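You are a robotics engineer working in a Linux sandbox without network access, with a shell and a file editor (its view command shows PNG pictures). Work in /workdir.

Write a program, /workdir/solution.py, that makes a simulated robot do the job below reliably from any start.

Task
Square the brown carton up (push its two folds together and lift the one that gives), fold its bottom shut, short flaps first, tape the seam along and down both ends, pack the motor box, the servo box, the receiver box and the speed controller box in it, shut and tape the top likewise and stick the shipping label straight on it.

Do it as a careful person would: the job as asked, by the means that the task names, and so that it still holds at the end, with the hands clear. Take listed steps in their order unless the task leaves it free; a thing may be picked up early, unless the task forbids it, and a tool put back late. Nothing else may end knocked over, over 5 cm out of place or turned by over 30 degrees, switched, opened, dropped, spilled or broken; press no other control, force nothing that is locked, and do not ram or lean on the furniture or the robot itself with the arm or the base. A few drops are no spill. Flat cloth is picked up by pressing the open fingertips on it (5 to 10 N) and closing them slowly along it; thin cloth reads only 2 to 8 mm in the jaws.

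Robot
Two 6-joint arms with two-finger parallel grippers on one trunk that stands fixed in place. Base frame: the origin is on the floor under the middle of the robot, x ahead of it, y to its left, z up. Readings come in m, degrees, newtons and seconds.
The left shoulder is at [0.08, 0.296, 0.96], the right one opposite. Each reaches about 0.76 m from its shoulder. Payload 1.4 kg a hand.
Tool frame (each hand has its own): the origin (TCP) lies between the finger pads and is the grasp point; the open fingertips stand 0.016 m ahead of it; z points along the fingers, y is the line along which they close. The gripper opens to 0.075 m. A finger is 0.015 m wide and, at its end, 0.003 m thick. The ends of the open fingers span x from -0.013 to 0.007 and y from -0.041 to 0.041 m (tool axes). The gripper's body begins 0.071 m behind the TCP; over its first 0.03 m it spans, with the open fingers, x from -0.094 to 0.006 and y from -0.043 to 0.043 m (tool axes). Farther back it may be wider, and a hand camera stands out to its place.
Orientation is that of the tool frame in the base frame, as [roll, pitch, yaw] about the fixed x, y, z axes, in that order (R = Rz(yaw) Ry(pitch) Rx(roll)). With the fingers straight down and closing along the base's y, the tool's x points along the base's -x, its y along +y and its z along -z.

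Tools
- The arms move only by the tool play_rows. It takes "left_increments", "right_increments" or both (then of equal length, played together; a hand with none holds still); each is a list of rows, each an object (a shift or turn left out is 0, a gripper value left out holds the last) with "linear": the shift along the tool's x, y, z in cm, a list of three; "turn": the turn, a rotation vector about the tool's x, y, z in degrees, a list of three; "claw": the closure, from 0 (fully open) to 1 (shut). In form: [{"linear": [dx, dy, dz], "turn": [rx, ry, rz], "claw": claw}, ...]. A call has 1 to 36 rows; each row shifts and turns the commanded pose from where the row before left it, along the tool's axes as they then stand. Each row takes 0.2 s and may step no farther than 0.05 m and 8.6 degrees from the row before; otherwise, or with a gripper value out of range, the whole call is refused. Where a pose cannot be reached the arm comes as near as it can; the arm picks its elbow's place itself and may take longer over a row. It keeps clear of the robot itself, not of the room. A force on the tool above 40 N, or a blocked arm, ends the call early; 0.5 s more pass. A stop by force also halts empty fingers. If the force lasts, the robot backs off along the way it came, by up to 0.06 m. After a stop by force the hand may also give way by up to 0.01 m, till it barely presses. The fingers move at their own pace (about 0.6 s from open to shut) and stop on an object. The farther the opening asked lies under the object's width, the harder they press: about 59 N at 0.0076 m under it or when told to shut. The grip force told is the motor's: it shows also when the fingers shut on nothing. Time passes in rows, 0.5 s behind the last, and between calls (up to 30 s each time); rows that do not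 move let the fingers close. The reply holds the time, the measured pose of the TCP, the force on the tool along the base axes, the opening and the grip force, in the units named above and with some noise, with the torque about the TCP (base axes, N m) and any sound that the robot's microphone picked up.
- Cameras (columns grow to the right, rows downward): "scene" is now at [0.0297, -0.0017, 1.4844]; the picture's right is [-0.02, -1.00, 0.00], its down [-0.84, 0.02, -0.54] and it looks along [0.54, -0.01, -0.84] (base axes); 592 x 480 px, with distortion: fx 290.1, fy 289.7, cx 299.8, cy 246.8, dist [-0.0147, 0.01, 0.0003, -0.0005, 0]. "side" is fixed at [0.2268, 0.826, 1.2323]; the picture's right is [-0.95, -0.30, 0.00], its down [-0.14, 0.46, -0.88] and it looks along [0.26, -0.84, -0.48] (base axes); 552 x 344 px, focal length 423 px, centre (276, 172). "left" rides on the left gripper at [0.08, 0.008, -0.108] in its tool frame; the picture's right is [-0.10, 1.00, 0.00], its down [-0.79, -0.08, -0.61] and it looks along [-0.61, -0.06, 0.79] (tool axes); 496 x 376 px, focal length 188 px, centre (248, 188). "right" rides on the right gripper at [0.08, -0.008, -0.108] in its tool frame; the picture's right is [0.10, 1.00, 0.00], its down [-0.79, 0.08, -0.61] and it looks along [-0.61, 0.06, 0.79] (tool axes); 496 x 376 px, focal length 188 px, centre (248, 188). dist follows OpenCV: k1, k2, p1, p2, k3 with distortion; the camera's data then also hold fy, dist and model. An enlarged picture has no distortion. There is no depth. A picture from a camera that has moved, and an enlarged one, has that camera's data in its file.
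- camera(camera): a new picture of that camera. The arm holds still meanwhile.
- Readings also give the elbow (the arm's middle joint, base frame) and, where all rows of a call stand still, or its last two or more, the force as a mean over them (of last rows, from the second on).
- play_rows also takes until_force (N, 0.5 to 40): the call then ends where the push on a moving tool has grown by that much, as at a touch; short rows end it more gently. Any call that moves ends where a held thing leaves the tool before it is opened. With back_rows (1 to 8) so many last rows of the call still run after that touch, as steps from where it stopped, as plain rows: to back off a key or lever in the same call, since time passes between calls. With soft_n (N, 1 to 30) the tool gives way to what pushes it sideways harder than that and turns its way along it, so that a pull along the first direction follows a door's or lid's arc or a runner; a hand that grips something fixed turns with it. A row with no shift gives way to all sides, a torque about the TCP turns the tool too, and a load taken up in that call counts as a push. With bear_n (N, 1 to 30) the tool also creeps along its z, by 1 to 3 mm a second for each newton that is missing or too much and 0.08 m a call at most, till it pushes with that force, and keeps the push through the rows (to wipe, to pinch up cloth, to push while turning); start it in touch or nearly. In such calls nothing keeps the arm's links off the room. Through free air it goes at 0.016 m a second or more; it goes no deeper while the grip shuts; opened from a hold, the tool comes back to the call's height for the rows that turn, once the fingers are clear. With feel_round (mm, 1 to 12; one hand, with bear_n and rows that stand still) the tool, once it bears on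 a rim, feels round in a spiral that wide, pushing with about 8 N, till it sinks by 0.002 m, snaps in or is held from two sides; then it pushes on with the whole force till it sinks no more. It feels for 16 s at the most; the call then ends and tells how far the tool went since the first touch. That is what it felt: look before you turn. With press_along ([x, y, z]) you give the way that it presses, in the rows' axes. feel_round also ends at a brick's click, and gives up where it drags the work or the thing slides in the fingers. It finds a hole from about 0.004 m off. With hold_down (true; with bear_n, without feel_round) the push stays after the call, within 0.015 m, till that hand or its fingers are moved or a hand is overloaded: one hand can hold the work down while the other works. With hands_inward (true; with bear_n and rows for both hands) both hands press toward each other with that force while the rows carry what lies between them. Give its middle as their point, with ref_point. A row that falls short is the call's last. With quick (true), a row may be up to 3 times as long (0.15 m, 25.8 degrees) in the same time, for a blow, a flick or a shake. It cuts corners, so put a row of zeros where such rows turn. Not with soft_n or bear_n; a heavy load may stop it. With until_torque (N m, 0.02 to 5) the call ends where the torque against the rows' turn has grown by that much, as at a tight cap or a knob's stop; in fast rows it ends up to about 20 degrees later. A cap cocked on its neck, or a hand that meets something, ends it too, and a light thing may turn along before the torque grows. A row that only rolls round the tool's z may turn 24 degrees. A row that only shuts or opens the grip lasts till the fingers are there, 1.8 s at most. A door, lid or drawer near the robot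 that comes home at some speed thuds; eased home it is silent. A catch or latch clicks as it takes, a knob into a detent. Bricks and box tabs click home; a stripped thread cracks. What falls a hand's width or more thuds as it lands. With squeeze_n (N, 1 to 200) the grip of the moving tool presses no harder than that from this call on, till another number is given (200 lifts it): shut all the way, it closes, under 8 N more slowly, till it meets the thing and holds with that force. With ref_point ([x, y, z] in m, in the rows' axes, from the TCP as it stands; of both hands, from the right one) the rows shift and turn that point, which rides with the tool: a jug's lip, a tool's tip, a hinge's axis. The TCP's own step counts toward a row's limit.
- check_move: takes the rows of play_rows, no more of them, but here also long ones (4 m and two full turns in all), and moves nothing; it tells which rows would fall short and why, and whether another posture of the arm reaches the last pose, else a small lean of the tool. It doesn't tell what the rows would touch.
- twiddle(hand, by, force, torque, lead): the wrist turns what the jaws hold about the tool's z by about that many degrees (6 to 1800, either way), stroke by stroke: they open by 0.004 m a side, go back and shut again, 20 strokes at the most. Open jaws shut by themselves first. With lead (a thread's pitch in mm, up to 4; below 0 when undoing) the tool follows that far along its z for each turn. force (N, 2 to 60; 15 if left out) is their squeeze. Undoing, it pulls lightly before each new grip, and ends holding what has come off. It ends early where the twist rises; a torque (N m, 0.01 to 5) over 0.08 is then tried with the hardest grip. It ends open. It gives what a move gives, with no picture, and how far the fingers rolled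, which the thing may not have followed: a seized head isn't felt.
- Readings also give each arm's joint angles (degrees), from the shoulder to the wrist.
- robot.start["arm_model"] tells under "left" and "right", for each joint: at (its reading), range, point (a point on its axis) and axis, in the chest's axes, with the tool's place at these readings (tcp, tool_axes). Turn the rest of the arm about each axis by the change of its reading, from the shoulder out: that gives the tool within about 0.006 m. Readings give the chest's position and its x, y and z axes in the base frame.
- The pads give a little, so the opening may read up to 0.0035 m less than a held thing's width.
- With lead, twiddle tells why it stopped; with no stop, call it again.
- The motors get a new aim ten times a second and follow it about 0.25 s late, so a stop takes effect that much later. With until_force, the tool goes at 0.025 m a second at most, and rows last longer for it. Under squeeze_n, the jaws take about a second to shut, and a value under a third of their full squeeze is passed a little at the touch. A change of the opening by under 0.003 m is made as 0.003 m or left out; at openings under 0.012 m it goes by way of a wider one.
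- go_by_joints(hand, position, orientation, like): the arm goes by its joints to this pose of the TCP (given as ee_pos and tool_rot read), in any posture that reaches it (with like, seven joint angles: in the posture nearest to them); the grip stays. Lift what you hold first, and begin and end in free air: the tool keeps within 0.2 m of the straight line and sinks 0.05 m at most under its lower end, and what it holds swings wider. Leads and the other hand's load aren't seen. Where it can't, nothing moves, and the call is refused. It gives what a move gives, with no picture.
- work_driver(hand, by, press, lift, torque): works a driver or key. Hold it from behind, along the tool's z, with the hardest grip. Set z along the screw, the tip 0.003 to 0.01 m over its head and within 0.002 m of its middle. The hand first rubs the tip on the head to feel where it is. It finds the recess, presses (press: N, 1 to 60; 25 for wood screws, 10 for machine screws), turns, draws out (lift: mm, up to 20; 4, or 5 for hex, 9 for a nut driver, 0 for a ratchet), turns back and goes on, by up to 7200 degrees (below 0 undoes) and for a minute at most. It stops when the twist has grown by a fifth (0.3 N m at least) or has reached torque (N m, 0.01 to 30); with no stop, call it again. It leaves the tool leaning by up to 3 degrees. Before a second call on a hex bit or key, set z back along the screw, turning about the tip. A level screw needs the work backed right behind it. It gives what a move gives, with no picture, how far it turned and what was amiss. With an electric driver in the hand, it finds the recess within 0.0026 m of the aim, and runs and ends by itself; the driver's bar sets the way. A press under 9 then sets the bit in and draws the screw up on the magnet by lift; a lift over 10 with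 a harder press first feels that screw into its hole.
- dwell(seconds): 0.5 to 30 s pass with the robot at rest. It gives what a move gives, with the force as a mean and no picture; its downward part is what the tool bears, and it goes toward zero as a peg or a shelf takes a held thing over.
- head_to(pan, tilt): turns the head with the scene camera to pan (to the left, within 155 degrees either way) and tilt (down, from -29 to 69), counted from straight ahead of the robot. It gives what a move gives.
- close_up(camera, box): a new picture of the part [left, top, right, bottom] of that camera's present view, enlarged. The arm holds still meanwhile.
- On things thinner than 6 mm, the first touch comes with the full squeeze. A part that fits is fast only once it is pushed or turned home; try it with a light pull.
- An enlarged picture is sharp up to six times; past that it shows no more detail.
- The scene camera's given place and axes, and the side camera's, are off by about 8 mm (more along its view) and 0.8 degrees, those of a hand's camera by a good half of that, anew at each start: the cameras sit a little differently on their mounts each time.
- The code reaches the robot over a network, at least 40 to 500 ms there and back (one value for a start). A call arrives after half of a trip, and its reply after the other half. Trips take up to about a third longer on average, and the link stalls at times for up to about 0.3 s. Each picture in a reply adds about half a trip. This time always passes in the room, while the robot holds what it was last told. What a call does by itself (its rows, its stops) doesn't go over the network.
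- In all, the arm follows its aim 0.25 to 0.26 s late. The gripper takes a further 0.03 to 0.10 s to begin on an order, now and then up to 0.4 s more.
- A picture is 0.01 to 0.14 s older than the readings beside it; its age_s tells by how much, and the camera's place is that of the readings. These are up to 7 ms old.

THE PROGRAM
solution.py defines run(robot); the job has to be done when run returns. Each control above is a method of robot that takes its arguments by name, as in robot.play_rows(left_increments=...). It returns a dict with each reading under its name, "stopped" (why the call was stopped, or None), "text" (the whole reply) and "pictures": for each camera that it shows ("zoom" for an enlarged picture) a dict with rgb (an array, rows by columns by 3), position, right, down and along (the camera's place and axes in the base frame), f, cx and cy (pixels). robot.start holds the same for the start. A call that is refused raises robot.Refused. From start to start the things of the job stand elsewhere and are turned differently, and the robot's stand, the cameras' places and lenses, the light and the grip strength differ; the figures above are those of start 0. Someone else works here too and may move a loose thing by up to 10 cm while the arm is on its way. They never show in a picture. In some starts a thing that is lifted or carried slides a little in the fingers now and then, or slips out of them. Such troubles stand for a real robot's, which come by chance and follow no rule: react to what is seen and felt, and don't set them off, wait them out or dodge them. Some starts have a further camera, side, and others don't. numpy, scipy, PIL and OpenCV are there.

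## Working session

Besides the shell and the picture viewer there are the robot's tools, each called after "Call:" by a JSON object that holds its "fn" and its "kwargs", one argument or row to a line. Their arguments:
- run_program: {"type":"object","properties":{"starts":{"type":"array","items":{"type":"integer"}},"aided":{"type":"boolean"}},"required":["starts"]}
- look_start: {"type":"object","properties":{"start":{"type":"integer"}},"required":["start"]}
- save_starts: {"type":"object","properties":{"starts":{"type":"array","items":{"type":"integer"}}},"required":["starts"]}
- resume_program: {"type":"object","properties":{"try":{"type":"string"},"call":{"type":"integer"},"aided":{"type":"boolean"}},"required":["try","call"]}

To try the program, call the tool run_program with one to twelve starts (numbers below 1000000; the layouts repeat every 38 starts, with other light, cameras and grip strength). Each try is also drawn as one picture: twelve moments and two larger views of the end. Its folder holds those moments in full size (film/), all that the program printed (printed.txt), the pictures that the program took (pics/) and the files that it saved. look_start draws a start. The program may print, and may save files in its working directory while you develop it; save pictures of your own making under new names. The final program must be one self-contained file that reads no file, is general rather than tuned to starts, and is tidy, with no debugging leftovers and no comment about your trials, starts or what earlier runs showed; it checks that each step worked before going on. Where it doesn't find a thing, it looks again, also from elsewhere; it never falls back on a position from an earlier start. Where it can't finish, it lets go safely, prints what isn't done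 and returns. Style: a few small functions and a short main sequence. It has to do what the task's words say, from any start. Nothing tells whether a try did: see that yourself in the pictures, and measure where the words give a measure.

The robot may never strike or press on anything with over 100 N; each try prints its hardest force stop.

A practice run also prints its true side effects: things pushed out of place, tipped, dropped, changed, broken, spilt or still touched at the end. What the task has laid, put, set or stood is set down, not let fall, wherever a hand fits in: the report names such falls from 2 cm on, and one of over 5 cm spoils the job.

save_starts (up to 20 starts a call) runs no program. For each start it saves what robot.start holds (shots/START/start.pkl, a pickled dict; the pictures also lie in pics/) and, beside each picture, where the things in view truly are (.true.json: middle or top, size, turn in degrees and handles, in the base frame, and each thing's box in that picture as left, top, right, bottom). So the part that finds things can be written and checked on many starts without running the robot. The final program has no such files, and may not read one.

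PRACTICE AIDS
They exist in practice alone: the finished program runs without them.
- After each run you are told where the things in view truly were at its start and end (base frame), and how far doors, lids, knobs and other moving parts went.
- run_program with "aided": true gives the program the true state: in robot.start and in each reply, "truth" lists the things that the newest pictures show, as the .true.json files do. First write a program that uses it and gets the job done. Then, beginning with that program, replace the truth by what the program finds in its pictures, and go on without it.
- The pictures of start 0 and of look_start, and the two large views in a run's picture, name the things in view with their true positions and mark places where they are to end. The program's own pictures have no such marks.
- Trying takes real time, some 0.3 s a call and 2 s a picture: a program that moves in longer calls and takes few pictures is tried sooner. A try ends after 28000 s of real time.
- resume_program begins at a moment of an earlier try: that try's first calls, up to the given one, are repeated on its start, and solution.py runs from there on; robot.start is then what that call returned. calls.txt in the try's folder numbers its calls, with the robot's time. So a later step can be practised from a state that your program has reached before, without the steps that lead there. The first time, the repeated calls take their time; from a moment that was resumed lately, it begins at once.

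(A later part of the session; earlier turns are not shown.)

```bash
cd /workdir; cat src/see.py; cat src/carton.py
```

```text
def project(pic, points):
    d = np.atleast_2d(points) - pic["position"]
    return np.stack([d @ pic["right"], d @ pic["down"]], axis=-1) * pic["f"] / np.maximum(d @ pic["along"], 1e-3)[..., None] + (pic["cx"], pic["cy"])


def cast(pic, pixels, height, normal=Z):
    """Where the rays through pixels meet a plane."""
    uv = (np.atleast_2d(pixels) - (pic["cx"], pic["cy"])) / pic["f"]
    rays = pic["along"] + uv[:, :1] * pic["right"] + uv[:, 1:] * pic["down"]
    return pic["position"] + rays * ((height - pic["position"] @ normal) / (rays @ normal))[:, None]


def pixel_size(pic, place):
    return (place - pic["position"]) @ pic["along"] / pic["f"]


def frame_round(pic, place, half):
    """The part of a picture (left, top, right, bottom) that shows this much to each side of a place."""
    size, middle = vec(*pic["rgb"].shape[1::-1]), project(pic, place)[0]
    reach = half / pixel_size(pic, place) * vec(1, 0.85)
    return np.r_[np.clip(middle - reach, 0, size - 16), np.clip(middle + reach, 16, size)].astype(int)


def cropped(pic, place, half):
    left, top, right, bottom = frame_round(pic, place, half)
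    return dict(pic, cx=pic["cx"] - left, cy=pic["cy"] - top, **{key: pic[key][top:bottom, left:right] for key in ("rgb", "shown")})


def colours(rgb):
    """Hue in degrees, saturation and brightness."""
    return np.moveaxis(cv2.cvtColor(cv2.GaussianBlur(rgb.astype(np.float32) / 255, (0, 0), 0.7), cv2.COLOR_RGB2HSV), -1, 0)


def cleaned(mask, close, cut):
    mask = cv2.morphologyEx(mask.astype(np.uint8), cv2.MORPH_CLOSE, cv2.getStructuringElement(cv2.MORPH_ELLIPSE, (int(close) | 1,) * 2))
    return cv2.morphologyEx(mask, cv2.MORPH_OPEN, cv2.getStructuringElement(cv2.MORPH_ELLIPSE, (int(cut) | 1,) * 2))


def outlines(mask, least):
    """Convex outlines of a mask's patches of at least so many pixels, the largest first."""
    found = sorted(cv2.findContours(mask, cv2.RETR_EXTERNAL, cv2.CHAIN_APPROX_SIMPLE)[0], key=cv2.contourArea, reverse=True)
    return [cv2.convexHull(c)[:, 0] + 0.5 for c in found[:5] if cv2.contourArea(c) > least]


def whole(pic, outline):
    """Whether a patch stays clear of the picture's borders."""
    return outline.min() > 2 and (outline.max(axis=0) < vec(*pic["shown"].shape[::-1]) - 2).all()


def coloured(pic, hue, spread, fullness, brightness=0.1):
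    h, s, v = colours(pic["rgb"])
    return cleaned(cleaned((np.abs(wrap(h - hue)) < spread) & (s > fullness) & (v > brightness), 1, 3), 5, 3)


def box_outlines(pic, name, least):
    masks = itertools.accumulate([coloured(pic, *colour) for colour in BOXES[name][1:]], np.maximum)
    return list({outline.tobytes(): outline for mask in masks for outline in outlines(mask, least)}.values())


def covered(pic, corners):
    """The mask of what the hull of these corners covers."""
    return cv2.fillConvexPoly(np.zeros_like(pic["shown"]), cv2.convexHull(np.int32(16 * (corners - 0.5))), 1, cv2.LINE_8, 4) * pic["shown"]


def overlap(pic, panels, outline):
    """How well a convex thing's panels and a patch's outline cover each other, from 0 to 1."""
    corners = np.concatenate([panels[:, 0] + i * panels[:, 1] + j * panels[:, 2] for i in (-1, 1) for j in (-1, 1)])
    thing, patch = covered(pic, project(pic, corners)), covered(pic, outline)
    return (thing & patch).sum() / max((thing | patch).sum(), 1)


class Edges:
    """A picture's edges by direction, to which things made of flat panels (middle and two half sides) are fitted."""

    def __init__(self, pic, place):
        self.pic, mm = pic, 0.001 / pixel_size(pic, place)

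        def blurred(image, width):
            return cv2.GaussianBlur(image, (0, 0), max(width * mm, 0.6))
        logs = np.log(blurred(pic["rgb"].astype(np.float32), 0.9) + 15) @ np.float32([(0, 0, 1.5), (1, -2, -1.5), (0, 2, 0)])
        down, right = np.gradient((logs - blurred(logs, 4)) * np.float32(mm), axis=(0, 1))
        a, b = (down * down - right * right).sum(axis=2), (2 * down * right).sum(axis=2)
        scale = cv2.dilate(np.hypot(a, b), np.ones((int(5 * mm) | 1,) * 2)) + FAINT ** 2
        lines = [np.float32(np.maximum(a * cosd(2 * t) - b * sind(2 * t), 0) / scale) for t in range(0, 180, 15)]
        shown = cv2.erode(pic["shown"], np.ones((3, 3)))
        self.maps = [np.array([(np.hypot(1, width) * (blurred(m, width) - blurred(m, 9)) - UNSEEN) * shown for m in lines], np.float32) for width in (3.2, 1.7, 0.8)]

    def samples(self, panels, step=0.01):
        """Points on the panels' visible edges, and the piece of edge that each stands for."""
        middles, u, v = np.moveaxis(panels, 1, 0)
        starts, sides = np.concatenate([middles - u - v, middles - u + v] + [middles - u - v, middles + u - v]), 2 * np.concatenate([u, u, v, v])
        counts = np.ceil(np.linalg.norm(sides, axis=1) / step - 1e-6).astype(int)
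        pieces = np.repeat(sides / counts[:, None], counts, axis=0)
        points = np.repeat(starts, counts, axis=0) + pieces * np.concatenate([np.arange(n) + 0.5 for n in counts])[:, None]
        normals, rays = np.cross(u, v), self.pic["position"] - points
        rays /= np.linalg.norm(rays, axis=1)[:, None]
        depth = ((middles * normals).sum(axis=1) - points @ normals.T) / (rays @ normals.T + 1e-12)
        inside = [np.abs(points @ w.T + depth * (rays @ w.T) - (middles * w).sum(axis=1)) < (w * w).sum(axis=1) for w in (u, v)]
        seen = ~((depth > 0.0015) & inside[0] & inside[1]).any(axis=1)
        return points[seen], pieces[seen]

    def strokes(self, points, pieces, level):
        """The direction class and the length in the picture of each piece, shared among pieces that cover each other."""
        uv, size = project(self.pic, points), pixel_size(self.pic, points.mean(axis=0))
        run = (project(self.pic, points + pieces) - uv) @ (1, 1j) + 1e-6
        pairs = cKDTree(uv).query_pairs(np.abs(run).max(), output_type="ndarray")
        i, j = np.vstack([pairs, pairs[:, ::-1]]).T
        apart = (uv[i] - uv[j]) @ (1, 1j) * np.abs(run[j]) / run[j]
        cover = np.exp(-(apart.imag * size / (0.005, 0.0035, 0.003)[level]) ** 2) * np.maximum(1 - np.abs(apart.real / run[j]), 0) * np.cos(np.angle(run[i] / run[j])) ** 16
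        return np.rint(np.angle(run, deg=True) / 15).astype(int) % 12, np.abs(run) * size / (1 + np.bincount(i, cover, len(run)))

    def support(self, points, pieces, level, shifts):
        """The length of edge that the picture bears out, less what it does not, for each shift."""
        way, lengths = self.strokes(points, pieces, level)
        u, v = np.moveaxis(project(self.pic, points + shifts[:, None]).astype(int), -1, 0)
        maps = self.maps[level]
        inside = (u >= 0) & (u < maps.shape[2]) & (v >= 0) & (v < maps.shape[1])
        return (maps[way, v * inside, u * inside] * inside) @ lengths

    def slide(self, shape, x, reach, step, yaws, level):
        """Poses near x (place, yaw, further values) with their support, the best first."""
        line = np.arange(-int(reach / step), int(reach / step) + 1) * step
        shifts = np.stack(np.meshgrid(line, line, 0), axis=-1).reshape(-1, 3)
        found = []
        for yaw in yaws:
            turned = np.r_[x[:2], x[2] + yaw, x[3:]]
            scores = self.support(*self.samples(shape(turned), (0.02, 0.01, 0.006)[level]), level, shifts)
            found.append((scores.max(), np.r_[x[:2] + shifts[scores.argmax(), :2], turned[2:]]))
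        return sorted(found, key=lambda f: -f[0])

    def fit(self, shape, starts, reach, turn, free=()):
        """The values that fit shape(x) best, their support and its share of the edges. free: index and trial values."""
        grain = np.degrees(0.014 / np.linalg.norm(np.ptp(self.samples(shape(starts[0]))[0], axis=0)))
        found = []
        for _, x in [best for x in starts for best in self.slide(shape, x, reach, 0.005, np.arange(-turn, turn + grain, grain), 0)[:3 - (len(starts) > 1)]]:
            for level, step in ((1, 0.0025), (1, 0.0015), (2, 0.0007)):
                for index, values in free:
                    trials = [np.r_[x[:index], value, x[index + 1:]] for value in values if step > 0.002 or abs(value - x[index]) < 13]
                    x = max((self.slide(shape, trial, 3.1 * step, step, [0], level)[0] for trial in trials), key=lambda f: f[0])[1]
                score, x = self.slide(shape, x, 3.1 * step, step, np.linspace(-1, 1, 7) * grain * step / 0.0025, level)[0]
            found.append((score, x))
        score, x = max(found, key=lambda f: f[0])
        return x, score, score / self.strokes(*self.samples(shape(x)), 2)[1].sum()


def faces(middle, axes, half):
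    """A block's six panels."""
    sides = (axes * half).T
    return np.array([(middle + k * sides[i], sides[i - 1], sides[i - 2]) for i in range(3) for k in (-1, 1)])


def spot_table(pic):
    """The table's front, right and left edges, and the block that the leaning instruction card takes up."""
    xs, ys = np.arange(0.14, 0.95, 0.004), np.arange(-0.7, 0.85, 0.004)
    uv = project(pic, np.stack(np.meshgrid(xs, ys, TABLE, indexing="ij"), axis=-1)[:, :, 0]).astype(np.float32) - 0.5
    h, s, v = colours(cv2.remap(pic["rgb"], uv, None, cv2.INTER_LINEAR))
    wood = (np.abs(h - 38) < 18) & (s > 0.22)
    tint, light = np.median(s[wood & (v > 0.3)]), np.median(v[wood & (v > 0.3)])
    wood = cleaned(wood & (v > 0.55 * light), 3, 9)
    front = np.median(xs[wood[:, np.abs(ys - 0.1) < 0.4].argmax(axis=0)])
    rows = wood[(xs > front + 0.02) & (xs < front + 0.25)]
    right, left = np.percentile(ys[rows.argmax(axis=1)], 40), np.percentile(ys[::-1][rows[:, ::-1].argmax(axis=1)], 60)
    paper = cleaned((s < max(0.2, 1.2 * tint - 0.28)) & (v > 0.75 * light) & (xs > front + 0.3)[:, None] & (ys > right), 3, 5)
    for outline in outlines(paper, 1500)[:1]:
        hull = np.column_stack([xs[0] + 0.004 * outline[:, 1], ys[0] + 0.004 * outline[:, 0], 0 * outline[:, 0]])
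        hull = hull[np.argsort(hull[:, 1])]
        yaw = min(np.arange(-25, 26.0), key=lambda t: -(hull - hull.mean(axis=0)).dot(rot(Z, t)[:, 0]).min())
        axes = rot(Z, yaw)
        local = hull @ axes
        foot = local[local[:, 0] < local[:, 0].min() + 0.03]
        middle = axes @ vec(foot[:, 0].min() + 0.075, (foot[:, 1].min() + foot[:, 1].max()) / 2, TABLE + 0.12)
        return (front, right, left), (middle, axes @ rot(Y, 31), vec(0.012, np.ptp(foot[:, 1]) / 2 + 0.01, 0.15))


def spot_box(pic, name):
    """A box as a block, its x axis along the longer level side, whichever face it lies on."""
    half, (_, s, v) = BOXES[name][0], colours(pic["rgb"])
    found = [(0.06, None)]
    for outline in box_outlines(pic, name, 60):
        patch = covered(pic, outline) > 0
        printed = (patch & (s < 0.35) & (v > 0.45)).sum() > 0.02 * patch.sum()
        middle = cast(pic, (outline.min(axis=0) + outline.max(axis=0)) / 2, TABLE + half[2])[0]
        if not (printed and whole(pic, outline) and 0.0012 < cv2.contourArea(np.float32(outline)) * pixel_size(pic, middle) ** 2 < 0.011):
            continue
        edges = Edges(cropped(pic, middle, 0.09), middle)
        for order, doubt in (((0, 1, 2), 1), ((0, 2, 1), 0.7), ((1, 2, 0), 0.7)):
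            sizes = vec(*half)[list(order)]

            def block(x):
                return vec(x[0], x[1], TABLE + sizes[2]), rot(Z, x[2]), sizes
            x, _, share = edges.fit(lambda x: faces(*block(x)), [vec(*middle[:2], 0)], 0.016, 90)
            found.append((doubt * share * overlap(pic, faces(*block(x)), outline), block(x)))
    return max(found, key=lambda f: f[0])[1]


def refit_box(pic, name, block):
    """A box's block, set right by a close picture along its length, if the box still lies about there."""
    middle, axes, half = block

    def moved(x):
        return vec(*x[:2], middle[2]), rot(Z, x[2]), half
    x = Edges(cropped(pic, middle, 0.09), middle).fit(lambda x: faces(*moved(x)), [vec(*middle[:2], heading(axes[:, 0]))], 0.016, 10)[0]
    along = (x[:2] - middle[:2]) @ axes[:2, 0]
    if abs(along) < 0.025 and any(overlap(pic, faces(*moved(x)), outline) > 0.6 for outline in box_outlines(pic, name, 60)):
        # a slanting view tells little of the distance
        x[:2] -= along * axes[:2, 0] * np.linalg.norm(unit(middle - pic["position"])[:2])
        return moved(x)


def spot_slide(pic, name, block):
    """How far along its length a held box lies from a block, if it lies that way at all."""
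    (middle, axes, half), pic = block, dict(pic, shown=np.ones_like(pic["shown"]))
    fits = [(overlap(pic, faces(middle + by * axes[:, 0], axes, half), outline), by)
            for outline in box_outlines(pic, name, 200) for by in np.arange(-0.06, 0.061, 0.002)]
    return max(fits + [(0.5, None)], key=lambda f: f[0])[1]


def spot_label(pic, height=FEEDER_TOP):
    """The label's middle and its axes, x along its length and away from the robot."""
    _, s, v = colours(pic["rgb"])
    paper = (s < 0.2) & (v > 0.6 * np.percentile(v * (s < 0.2), 99.7))
    mm = 0.001 / np.clip(pixel_size(pic, cast(pic, vec(*v.shape[::-1]) / 2, height)[0]), 0.0002, 0.003)

    def sheet(x):
        return np.array([(vec(x[0], x[1], height), *(rot(Z, x[2]) * LABEL).T[:2])])
    for outline in outlines(cleaned(paper, 7 * mm, 14 * mm), 3000 * mm * mm):
        rim = cast(pic, outline, height)
        if whole(pic, outline) and 0.006 < cv2.contourArea(np.float32(rim[:, :2])) < 0.011:
            middle = (rim.min(axis=0) + rim.max(axis=0)) / 2
            x = Edges(cropped(pic, middle, 0.11), middle).fit(sheet, [vec(*middle[:2], 0)], 0.016, 90)[0]
            place, axes = sheet(x)[0, 0], rot(Z, wrap(x[2], 180))
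            beside = covered(pic, project(pic, place + CUBE * (0.035, 0.05, 0) @ axes.T)) > covered(pic, project(pic, place + CUBE * (0.06, 0.043, 0) @ axes.T))
            if overlap(pic, sheet(x), outline) > 0.75 and paper[beside].sum() < 0.15 * beside.sum():
                return place, axes


def spot_gun(pic):
    """The roller's place and the axes of the tape gun as it lies on its side, from its red hub and handle."""
    red = coloured(pic, 0, 13, 0.4)
    for outline in outlines(red, 100):
        rim = np.float32(cast(pic, outline, TABLE + 0.058)[:, :2] * 1000)
        hub, radius = cv2.minEnclosingCircle(rim)
        hub = vec(hub[0] / 1000, hub[1] / 1000, TABLE + 0.029)
        spokes = cast(pic, np.argwhere(red)[:, ::-1] + 0.5, hub[2]) - hub
        handle = spokes[np.abs(np.linalg.norm(spokes, axis=1) - 0.15) < 0.022]
        if abs(radius - 35) < 4 and cv2.contourArea(rim) > 2.7 * radius ** 2 and len(handle) * pixel_size(pic, hub) ** 2 > 0.0005:
            axes = rot(Z, heading(-np.median(handle, axis=0)) - 10.8)
            return hub - axes @ HUB_PLACE, axes


def spot_handle(pic, gun):
    """The tape gun's pose from the outline of its red handle in a close picture, if that lies about where it is expected."""
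    offset, half = GUN_BLOCKS[1]
    middle = gun[0] + gun[1] @ offset

    def moved(x):
        return middle + vec(x[0], x[1], 0) / 400, gun[1] @ rot(Z, x[2])

    def misfit(x, patch):
        place, axes = moved(x)
        bar = cv2.convexHull(np.float32(project(pic, place + (CUBE * half) @ axes.T)))
        common = cv2.intersectConvexConvex(bar, patch)[0]
        return -common / (cv2.contourArea(bar) + cv2.contourArea(patch) - common)
    for outline in outlines(coloured(pic, 0, 9, 0.4), 300):
        fits = [minimize(misfit, start, (np.float32(outline),), "Nelder-Mead", options={"initial_simplex": start + 2 * np.eye(4, 3)})
                for start in 5.0 * CUBE[::2] * (1, 1, 0)]
        best = min(fits, key=lambda fit: fit.fun)
        if best.fun < -0.75 and np.abs(best.x).max() < 14:
            place, axes = moved(best.x)
            return place - axes @ offset, axes


def spot_fingertips(pic, pose, gap, reach):
    """The pixels of the two fingertips, dark against the table, within this many millimetres of where the pose has them."""
    rgb = cv2.GaussianBlur(pic["rgb"], (0, 0), 0.8).astype(np.float32)
    dark = np.clip((200 - 3 * rgb.max(axis=2) + 2 * rgb.min(axis=2)) / 80, 0, 1)
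    mm = 0.001 / pixel_size(pic, pose[0])
    r, n, slack = int(20 * mm), int(reach * mm), int(2.5 * mm)
    tips, scores = [], []
    for side in (-1, 1):
        uv = project(pic, pose[0] + ((FINGER + gap / 2 * Y) * (1, side, 1)) @ pose[1].T)
        tip = uv[:4].mean(axis=0)
        shape = cv2.fillConvexPoly(np.zeros((2 * r + 1,) * 2, np.uint8), cv2.convexHull(np.int32(16 * (uv - tip + r))), 255, cv2.LINE_AA, 4)
        near = np.exp(-(np.hypot(*np.mgrid[-r:r + 1, -r:r + 1]) / 0.7 / np.linalg.norm(uv[4:].mean(axis=0) - tip)) ** 4)
        rim = np.float32((shape - cv2.GaussianBlur(np.float32(shape), (0, 0), 1.5 * mm)) * near)
        rim /= np.where(rim > 0, rim[rim > 0].sum(), -rim[rim < 0].sum())
        scores.append(cv2.matchTemplate(cv2.getRectSubPix(dark, (2 * (r + n) + 1,) * 2, tuple(tip - 0.5)), rim, cv2.TM_CCORR))
        tips.append(tip)
    grid = np.stack(np.meshgrid(*[np.arange(-n, n + 1)] * 2), axis=-1)
    both = grid.reshape(-1, 2)[sum(cv2.dilate(score, np.ones((2 * slack + 1,) * 2)) for score in scores).argmax()]
    scores = [score * (np.abs(grid - both).max(axis=-1) <= slack) for score in scores]
    if min(score.max() for score in scores) > 0.45:
        return np.array([tip + np.average(grid, (0, 1), np.maximum(score - 0.93 * score.max(), 0)) for tip, score in zip(tips, scores)])


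def carton_axes(yaw, roll):
    """Columns: along the seam, toward the bottom end, and across. Roll 0 lies with the bottom end to the seam's left."""
    return rot(Z, yaw) @ rot(X, roll)


def carton_panels(x, roll):
    """The four walls, the four bottom flaps and the four top flaps, long ones first, for place, yaw, shear and flap angles."""
    s, u, w = carton_axes(x[2], roll).T
    d = sind(x[3]) * w - cosd(x[3]) * s
    middle = vec(x[0], x[1], TABLE + {90: 0.1265, 270: 0.0525}.get(roll, 0.0035 + 0.075 * sind(x[3])))
    sides = [(k * 0.075 * d, s, 0.105, k * w, 0.0505) for k in (-1, 1)] + [(k * 0.105 * s, d, 0.075, k * np.cross(u, d), 0.047) for k in (-1, 1)]
    walls = [(middle + m + 0.00175 * out, half * t, high * u) for m, t, half, out, high in sides]
    flaps = []
    for (end, (m, t, half, out, high)), angle in zip(itertools.product((1, -1), sides), x[4:]):
        leaf = 0.0378 * (end * u * cosd(angle) - out * sind(angle))
        flaps.append((middle + m + 0.00175 * out + end * high * u + leaf, (half - 0.003) * t, leaf))
    return np.array(walls + flaps)


def spot_shear(pic, x):
    """The shear of the lying carton whose upper wall is at x, from the dark, dashed cut edges of its near short flaps."""
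    grey = np.log(cv2.GaussianBlur(np.float32(pic["rgb"].mean(axis=2)), (0, 0), 0.6) + 15)
    s, drop = rot(Z, x[2]) @ X, sind(x[3]) * Z
    rim = vec(*x[:2], TABLE + 0.0035) + 0.15 * drop - 0.1226 * np.cross(s, Z)
    aside = np.array([end + play + step for step in (-0.004, 0, 0.004) for end in (-0.1068, 0.1068) for play in (-0.002, 0, 0.002)])

    def score(shear):
        points = rim + np.outer(np.linspace(0.04, 0.145, 106), cosd(shear) * s - drop) + aside[:, None, None] * s
        left, on, right = np.split(cv2.remap(grey, np.float32(project(pic, points) - 0.5), None, cv2.INTER_LINEAR), 3)
        return np.abs(on[:, 4:] - on[:, :-4]).mean() + ((left + right) / 2 - on).mean()
    return max(np.arange(36.0, 116), key=score)
```

```bash
cd /workdir; cat src/rig.py src/body.py
```

```text
def between(a, b, t):
    return a[0] + (b[0] - a[0]) * t, a[1] @ Rotation.from_rotvec(t * turn_of(a[1].T @ b[1]), degrees=True).as_matrix()


def jacobian(hand, q, point):
    """How a point of the tool (in tool axes) shifts for each joint's turn, in metres a radian."""
    def place(q):
        p, R = pose_at(hand, q)
        return p + R @ point
    return np.column_stack([place(q + 0.01 * d) - place(q) for d in np.eye(6)]) / np.radians(0.01)


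def nudged(hand, pose, by):
    """A pose after the joints have turned by so many degrees."""
    q = joints_for(hand, *pose)
    p, R = pose_at(hand, q + by)
    return pose[0] + p - pose_at(hand, q)[0], R


def loaded(hand, pose, force, point=TIP):
    """The aim that leaves the soft arm at this pose while it pushes with this force."""
    if not np.any(force):
        return pose
    return nudged(hand, pose, np.degrees(jacobian(hand, joints_for(hand, *pose), point).T @ force / STIFFNESS))


def at(place, R, point=TIP):
    """The tool pose that brings a point of the tool to a place."""
    return place - R @ point, R


def up(pose, by):
    return pose[0] + by * Z, pose[1]


def drawn_back(pose, by):
    return pose[0] - by * pose[1][:, 2], pose[1]


def sag(hand, q):
    """How far the links give under their own weight, as degrees in each joint."""
    (elbow, _), (knuckle, _), (wrist, _), (p, R) = links(hand, q + np.vstack([np.zeros(6), 0.01 * np.eye(6)]))
    energy = (5.9 * (p + R @ vec(-0.035, 0, -0.1)) + 4.4 * wrist + 9.8 * knuckle + 11.8 * elbow)[:, 2]
    return FLEX * (energy[1:] - energy[0]) / np.radians(0.01)


def true_pose(hand, q, error):
    """Where the tool is for a posture (with its sag), given the joints' zero errors and the arm's shift in millimetres."""
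    p, R = pose_at(hand, q + error[:6])
    return p + error[6:] / 1000, R


def remounted(pic, error, read=(np.zeros(3), LEVEL), true=(np.zeros(3), LEVEL)):
    """A picture whose camera is corrected for the error of its mount (degrees, millimetres) and of the hand that bears it."""
    turn = true[1] @ Rotation.from_rotvec(error[:3], degrees=True).as_matrix() @ read[1].T
    position = true[0] + true[1] @ (read[1].T @ (vec(*pic["position"]) - read[0]) + error[3:] / 1000)
    return dict(pic, position=position, **{key: turn @ pic[key] for key in ("right", "down", "along")})


class Rig:
    """The robot, with its poses and pictures corrected by the calibration, and what it knows of the things round it."""

    def __init__(self, robot):
        self.robot, self.reply, self.view = robot, robot.start, None
        self.error = {hand: np.zeros(9) for hand in HANDS}
        self.mount = {camera: np.zeros(6) for camera in HANDS + ("scene",)}
        self.sent = {hand: self.read(hand) for hand in HANDS}
        self.seen, self.things, self.load = {}, {"table": [TABLE_BLOCK]}, {hand: () for hand in HANDS}
        self.edges = self.carton = self.roll = self.station = self.seam = self.home = self.rest = None
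        self.taken, self.heard, self.ready = {}, "", False
        self.weight = {hand: (0.0, TIP) for hand in HANDS}

    def read(self, hand):
        return vec(*self.reply[hand + "_ee_pos"]), Rotation.from_euler("xyz", self.reply[hand + "_tool_rot"], degrees=True).as_matrix()

    def posture(self, hand, pose):
        q = joints_for(hand, *pose)
        return q + sag(hand, q)

    def joints(self, hand, pose):
        """The joint readings (and the sag) that go with a true pose."""
        return joints_for(hand, pose[0] - self.error[hand][6:] / 1000, pose[1]) - self.error[hand][:6]

    def pose(self, hand):
        return true_pose(hand, self.posture(hand, self.read(hand)), self.error[hand])

    def aim(self, hand):
        pose = true_pose(hand, self.posture(hand, self.sent[hand]), self.error[hand])
        return loaded(hand, pose, -self.weight[hand][0] * Z, self.weight[hand][1])

    def order(self, hand, pose):
        q = self.joints(hand, loaded(hand, pose, self.weight[hand][0] * Z, self.weight[hand][1]))
        if margin(q) < -5:
            raise Trouble("the %s hand cannot reach %s" % (hand, pose[0].round(2)))
        return pose_at(hand, q - sag(hand, q))

    def tip(self, hand):
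        p, R = self.pose(hand)
        return p + R @ TIP

    def force(self, hand):
        return vec(*self.reply[hand + "_contact_force"])

    def gap(self, hand):
        return self.reply[hand + "_finger_gap"]

    def move(self, ways, step=0.035, turn=7.0, claw=None, **options):
        """Leads one or both hands through way points, in step with each other. Tells whether it ran to the end."""
        count = max(len(way) for way in ways.values())
        ways = {hand: [self.sent[hand]] + [self.order(hand, way[min(k, len(way) - 1)]) for k in range(count)] for hand, way in ways.items()}
        poses = {hand: [] for hand in ways}
        for k in range(count):
            rows = int(np.ceil(max([1.0] + [max(np.linalg.norm(w[k + 1][0] - w[k][0]) / step,
                                                np.linalg.norm(turn_of(w[k][1].T @ w[k + 1][1])) / turn) for w in ways.values()])))
            for hand, w in ways.items():
                poses[hand] += [between(w[k], w[k + 1], (i + 1) / rows) for i in range(rows)]
        for first in range(0, len(poses[hand]), 36):
            call, before = {}, dict(self.sent)
            for hand in ways:
                call[hand + "_increments"] = rows = []
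                for p, R in poses[hand][first:first + 36]:
                    p0, R0 = self.sent[hand]
                    rows.append({"linear": (100 * R0.T @ (p - p0)).tolist(), "turn": turn_of(R0.T @ R).tolist()})
                    if claw is not None:
                        rows[-1]["claw"] = float(claw)
                    self.sent[hand] = p, R
            try:
                self.reply = self.robot.play_rows(**call, **options)
            except self.robot.Refused as refusal:
                self.sent = before
                raise Trouble("a move was refused (%s)" % refusal)
            self.heard += "".join(self.reply["text"].partition("heard:")[2].splitlines()[:1])
            if self.reply["stopped"] or "out of reach" in self.reply["text"]:
                self.sent.update({hand: self.read(hand) for hand in (HANDS if self.reply["stopped"] else ways)})
                return False
        return True

    def settle(self, goals):
        """Makes up for what the joints' friction has left of the way to a pose in free air."""
        return self.move({hand: [nudged(hand, self.aim(hand), self.joints(hand, goal) - self.joints(hand, self.pose(hand)))] for hand, goal in goals.items()})

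    def grip(self, hand, opening, **options):
        return self.move({hand: [self.aim(hand)]}, claw=1 - opening / OPEN, **options)

    def balls(self, hand, q=None, gap=None):
        q = self.joints(hand, self.pose(hand)) if q is None else q
        balls = arm_balls(hand, q + self.error[hand][:6], self.gap(hand) if gap is None else gap, self.load[hand])
        return balls + np.r_[self.error[hand][6:] / 1000, 0]

    def room(self, hand, gap=None, but=()):
        """A function that tells how much room the arm has in given postures, with all else as it stands now."""
        other = self.balls(OTHER[hand])[0] + (0, 0, 0, 0.012)
        blocks = FIXED + [block for name, parts in self.things.items() if name not in but for block in parts]
        return lambda q: clearance(self.balls(hand, q, gap), blocks, None if OTHER[hand] in but else other)

    def ease(self, hand, poses, gap=None, but=()):
        """The least room or reach that the arm has left in these poses."""
        postures = np.array([self.joints(hand, pose) for pose in poses])
        spare = leeway(postures)
        return spare if spare < 0 else min(spare, self.room(hand, gap, but)(postures).min())

    def route(self, hand, goal, gap=None):
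        self.order(hand, goal)
        way = find_route(self.joints(hand, self.aim(hand)), self.joints(hand, goal), self.room(hand, max(self.gap(hand), gap or 0)))
        return [true_pose(hand, q, self.error[hand]) for a, b in zip(way, way[1:]) for q in stride(a, b, 6.0)[1:]]

    def travel(self, hand, goal, then=(), opening=None):
        """Takes a hand through free air to a pose, and straight on through further ones."""
        claw = None if opening is None else 1 - opening / OPEN
        way = self.route(hand, goal, opening) + list(then)
        if not self.move({hand: way}, step=0.045, turn=8.0, claw=claw):
            raise Trouble("the %s arm was stopped on its way" % hand)
        if np.linalg.norm(self.pose(hand)[0] - way[-1][0]) > 0.007 and not self.weight[hand][0]:
            self.sent[hand] = self.order(hand, self.pose(hand))
            self.move({hand: way[-1:]})

    def picture(self, camera, place=None, half=None):
        """A new picture, enlarged round a place if one is given, with a mask of what the arms leave to be seen."""
        if place is None:
            pic = self.robot.camera(camera=camera)["pictures"][camera]
        else:
            box = frame_round(self.view if camera == "scene" else self.picture(camera), place, half)
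            pic = self.robot.close_up(camera=camera, box=box.tolist())["pictures"]["zoom"]
        pic = remounted(pic, self.mount[camera], *([] if camera == "scene" else [self.read(camera), self.pose(camera)]))
        pic["shown"] = np.ones(pic["rgb"].shape[:2], np.uint8)
        for ball in np.concatenate([self.balls(hand)[0] for hand in HANDS]):
            if pixel_size(pic, ball[:3]) * pic["f"] > 0.04 + ball[3]:
                cv2.circle(pic["shown"], np.int32(project(pic, ball[:3])[0]).tolist(), int((ball[3] + 0.003) / pixel_size(pic, ball[:3])), 0, -1)
        return pic


LEVEL = np.eye(3)
TABLE_BLOCK = vec(0.6, 0.1, 0.36), LEVEL, vec(0.5, 0.8, 0.36)
FIXED = [(vec(0.04, 0, 0.5), LEVEL, vec(0.123, 0.44, 0.358)), (vec(-0.06, 0, 1.2), LEVEL, vec(0.04, 0.04, 0.4)),
         (vec(0.045, 0.3, 0.9), LEVEL, vec(0.062, 0.062, 0.052)), (vec(0.045, -0.3, 0.9), LEVEL, vec(0.062, 0.062, 0.052)),
         (vec(1.1, 0, 1.0), LEVEL, vec(0.2, 1.0, 0.5))]


def side_bench(front, right):
    """Blocks for the higher bench beyond the table's right edge and for what stands on it."""
    return [(vec(front + back + 0.4, right - aside - 0.4, (top + 0.87) / 2), LEVEL, vec(0.4, 0.4, (top - 0.87) / 2))
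            for back, aside, top in ((0.175, 0.012, 0.93), (0.26, 0.02, 1.1), (0.16, 0.17, 1.5))]


UNKNOWN = [(vec(0.6, 0.1, 0.38), LEVEL, vec(0.45, 0.8, 0.385)), (vec(0.6, 0.5, 0.4), LEVEL, vec(0.28, 0.3, 0.4)),
           (vec(0.8, 0.05, 0.85), LEVEL, vec(0.18, 0.4, 0.13)), *side_bench(0.2, -0.38)]


def arm_balls(hand, q, gap=0.0, load=()):
    """The arm in one or many postures as balls (x, y, z, radius), fingers first, with what it holds last."""
    tool = [(-0.003, y * (gap / 2 + 0.002), 0.010, 0.006) for y in (-1, 1)]
    tool += [(x, y * (gap / 2 + 0.003), z, 0.010) for y in (-1, 1)
             for x, z in ((-0.005, -0.008), (-0.004, -0.03), (-0.024, -0.03), (-0.004, -0.055), (-0.03, -0.055), (-0.052, -0.055))]
    tool += [(x, y, -0.086, 0.017) for x in (-0.011, -0.044, -0.077) for y in (-0.028, 0, 0.028)]
    tool += [(-0.044, 0, z, 0.033) for z in (-0.115, -0.14, -0.166)]
    tool += [(0.02, 0, -0.125, 0.008), (0.05, 0, -0.122, 0.008), (0.088, 0, -0.118, 0.02)]
    wrist = [(0, 0, 0.062, 0.038), (-0.04, 0, 0.045, 0.035), (-0.074, 0, 0, 0.045)]
    fore = [(-t, 0, 0, 0.04) for t in (0.05, 0.1, 0.15, 0.2)]
    upper = [(0, 0, 0, 0.05), (0, 0, -0.08, 0.045)]
    frames = links(hand, np.atleast_2d(q))
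    balls = []
    for k, local in ((3, tool), (2, wrist), (1, fore), (0, upper), (3, load)):
        (p, R), local = frames[k], np.reshape(local, (-1, 4))
        middles = p[:, None] + local[:, :3] @ R.transpose(0, 2, 1)
        balls.append(np.concatenate([middles, np.broadcast_to(local[:, 3:], middles.shape[:2] + (1,))], axis=2))
    return np.concatenate(balls, axis=1)


def clearance(balls, blocks, others=None):
    """For each posture, the least distance from its balls to any block (middle, axes, half sizes) or other ball."""
    least = np.ones(balls.shape[:-1])
    for middle, axes, half in blocks:
        out = np.abs((balls[..., :3] - middle) @ axes) - half
        least = np.minimum(least, np.linalg.norm(np.maximum(out, 0), axis=-1) + np.minimum(out.max(axis=-1), 0))
    if others is not None:
        apart = cdist(balls[..., :3].reshape(-1, 3), others[:, :3]) - others[:, 3]
        least = np.minimum(least, apart.min(axis=1).reshape(least.shape))
    return (least - balls[..., 3]).min(axis=-1)


def stride(a, b, step=2.0):
    return np.linspace(a, b, int(np.abs(b - a).max() / step) + 2)


def find_route(start, goal, room, keep=0.025):
    """Postures from start to goal, joined by straight lines in the joints, along which room(postures) stays clear."""
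    ends = np.array([start, goal])
    tight = np.minimum(room(ends) - 0.002, keep)

    def free(a, b):
        way = stride(a, b)
        need = np.min([t + 0.0008 * np.abs(way - end).max(axis=1) for t, end in zip(tight, ends)], axis=0)
        return (room(way) >= np.minimum(need, keep)).all()
    if free(start, goal):
        return [start, goal]
    dice = np.random.default_rng(0)
    trees = [[start]], [[goal]]
    for turn in range(1500):
        grown, other = trees[turn % 2], trees[1 - turn % 2]
        aim = np.clip(start + (goal - start) * dice.uniform() + dice.normal(0, 15 + turn / 25, 6), JOINT_LOW + 8, JOINT_HIGH - 8)
        way = min(grown, key=lambda w: np.linalg.norm(w[-1] - aim))
        aim = way[-1] + (aim - way[-1]) * min(1, 30 / np.linalg.norm(aim - way[-1]))
        if not free(way[-1], aim):
            continue
        grown.append(way + [aim])
        back = min(other, key=lambda w: np.linalg.norm(w[-1] - aim))
        if free(aim, back[-1]):
            way = (way + [aim] + back[::-1])[::1 - 2 * (turn % 2)]
            short, k = [start], 0
            while k < len(way) - 1:
                k = next(j for j in range(len(way) - 1, k, -1) if j == k + 1 or free(way[k], way[j]))
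                short.append(way[k])
            return short
    raise Trouble("no free way for the arm")
```

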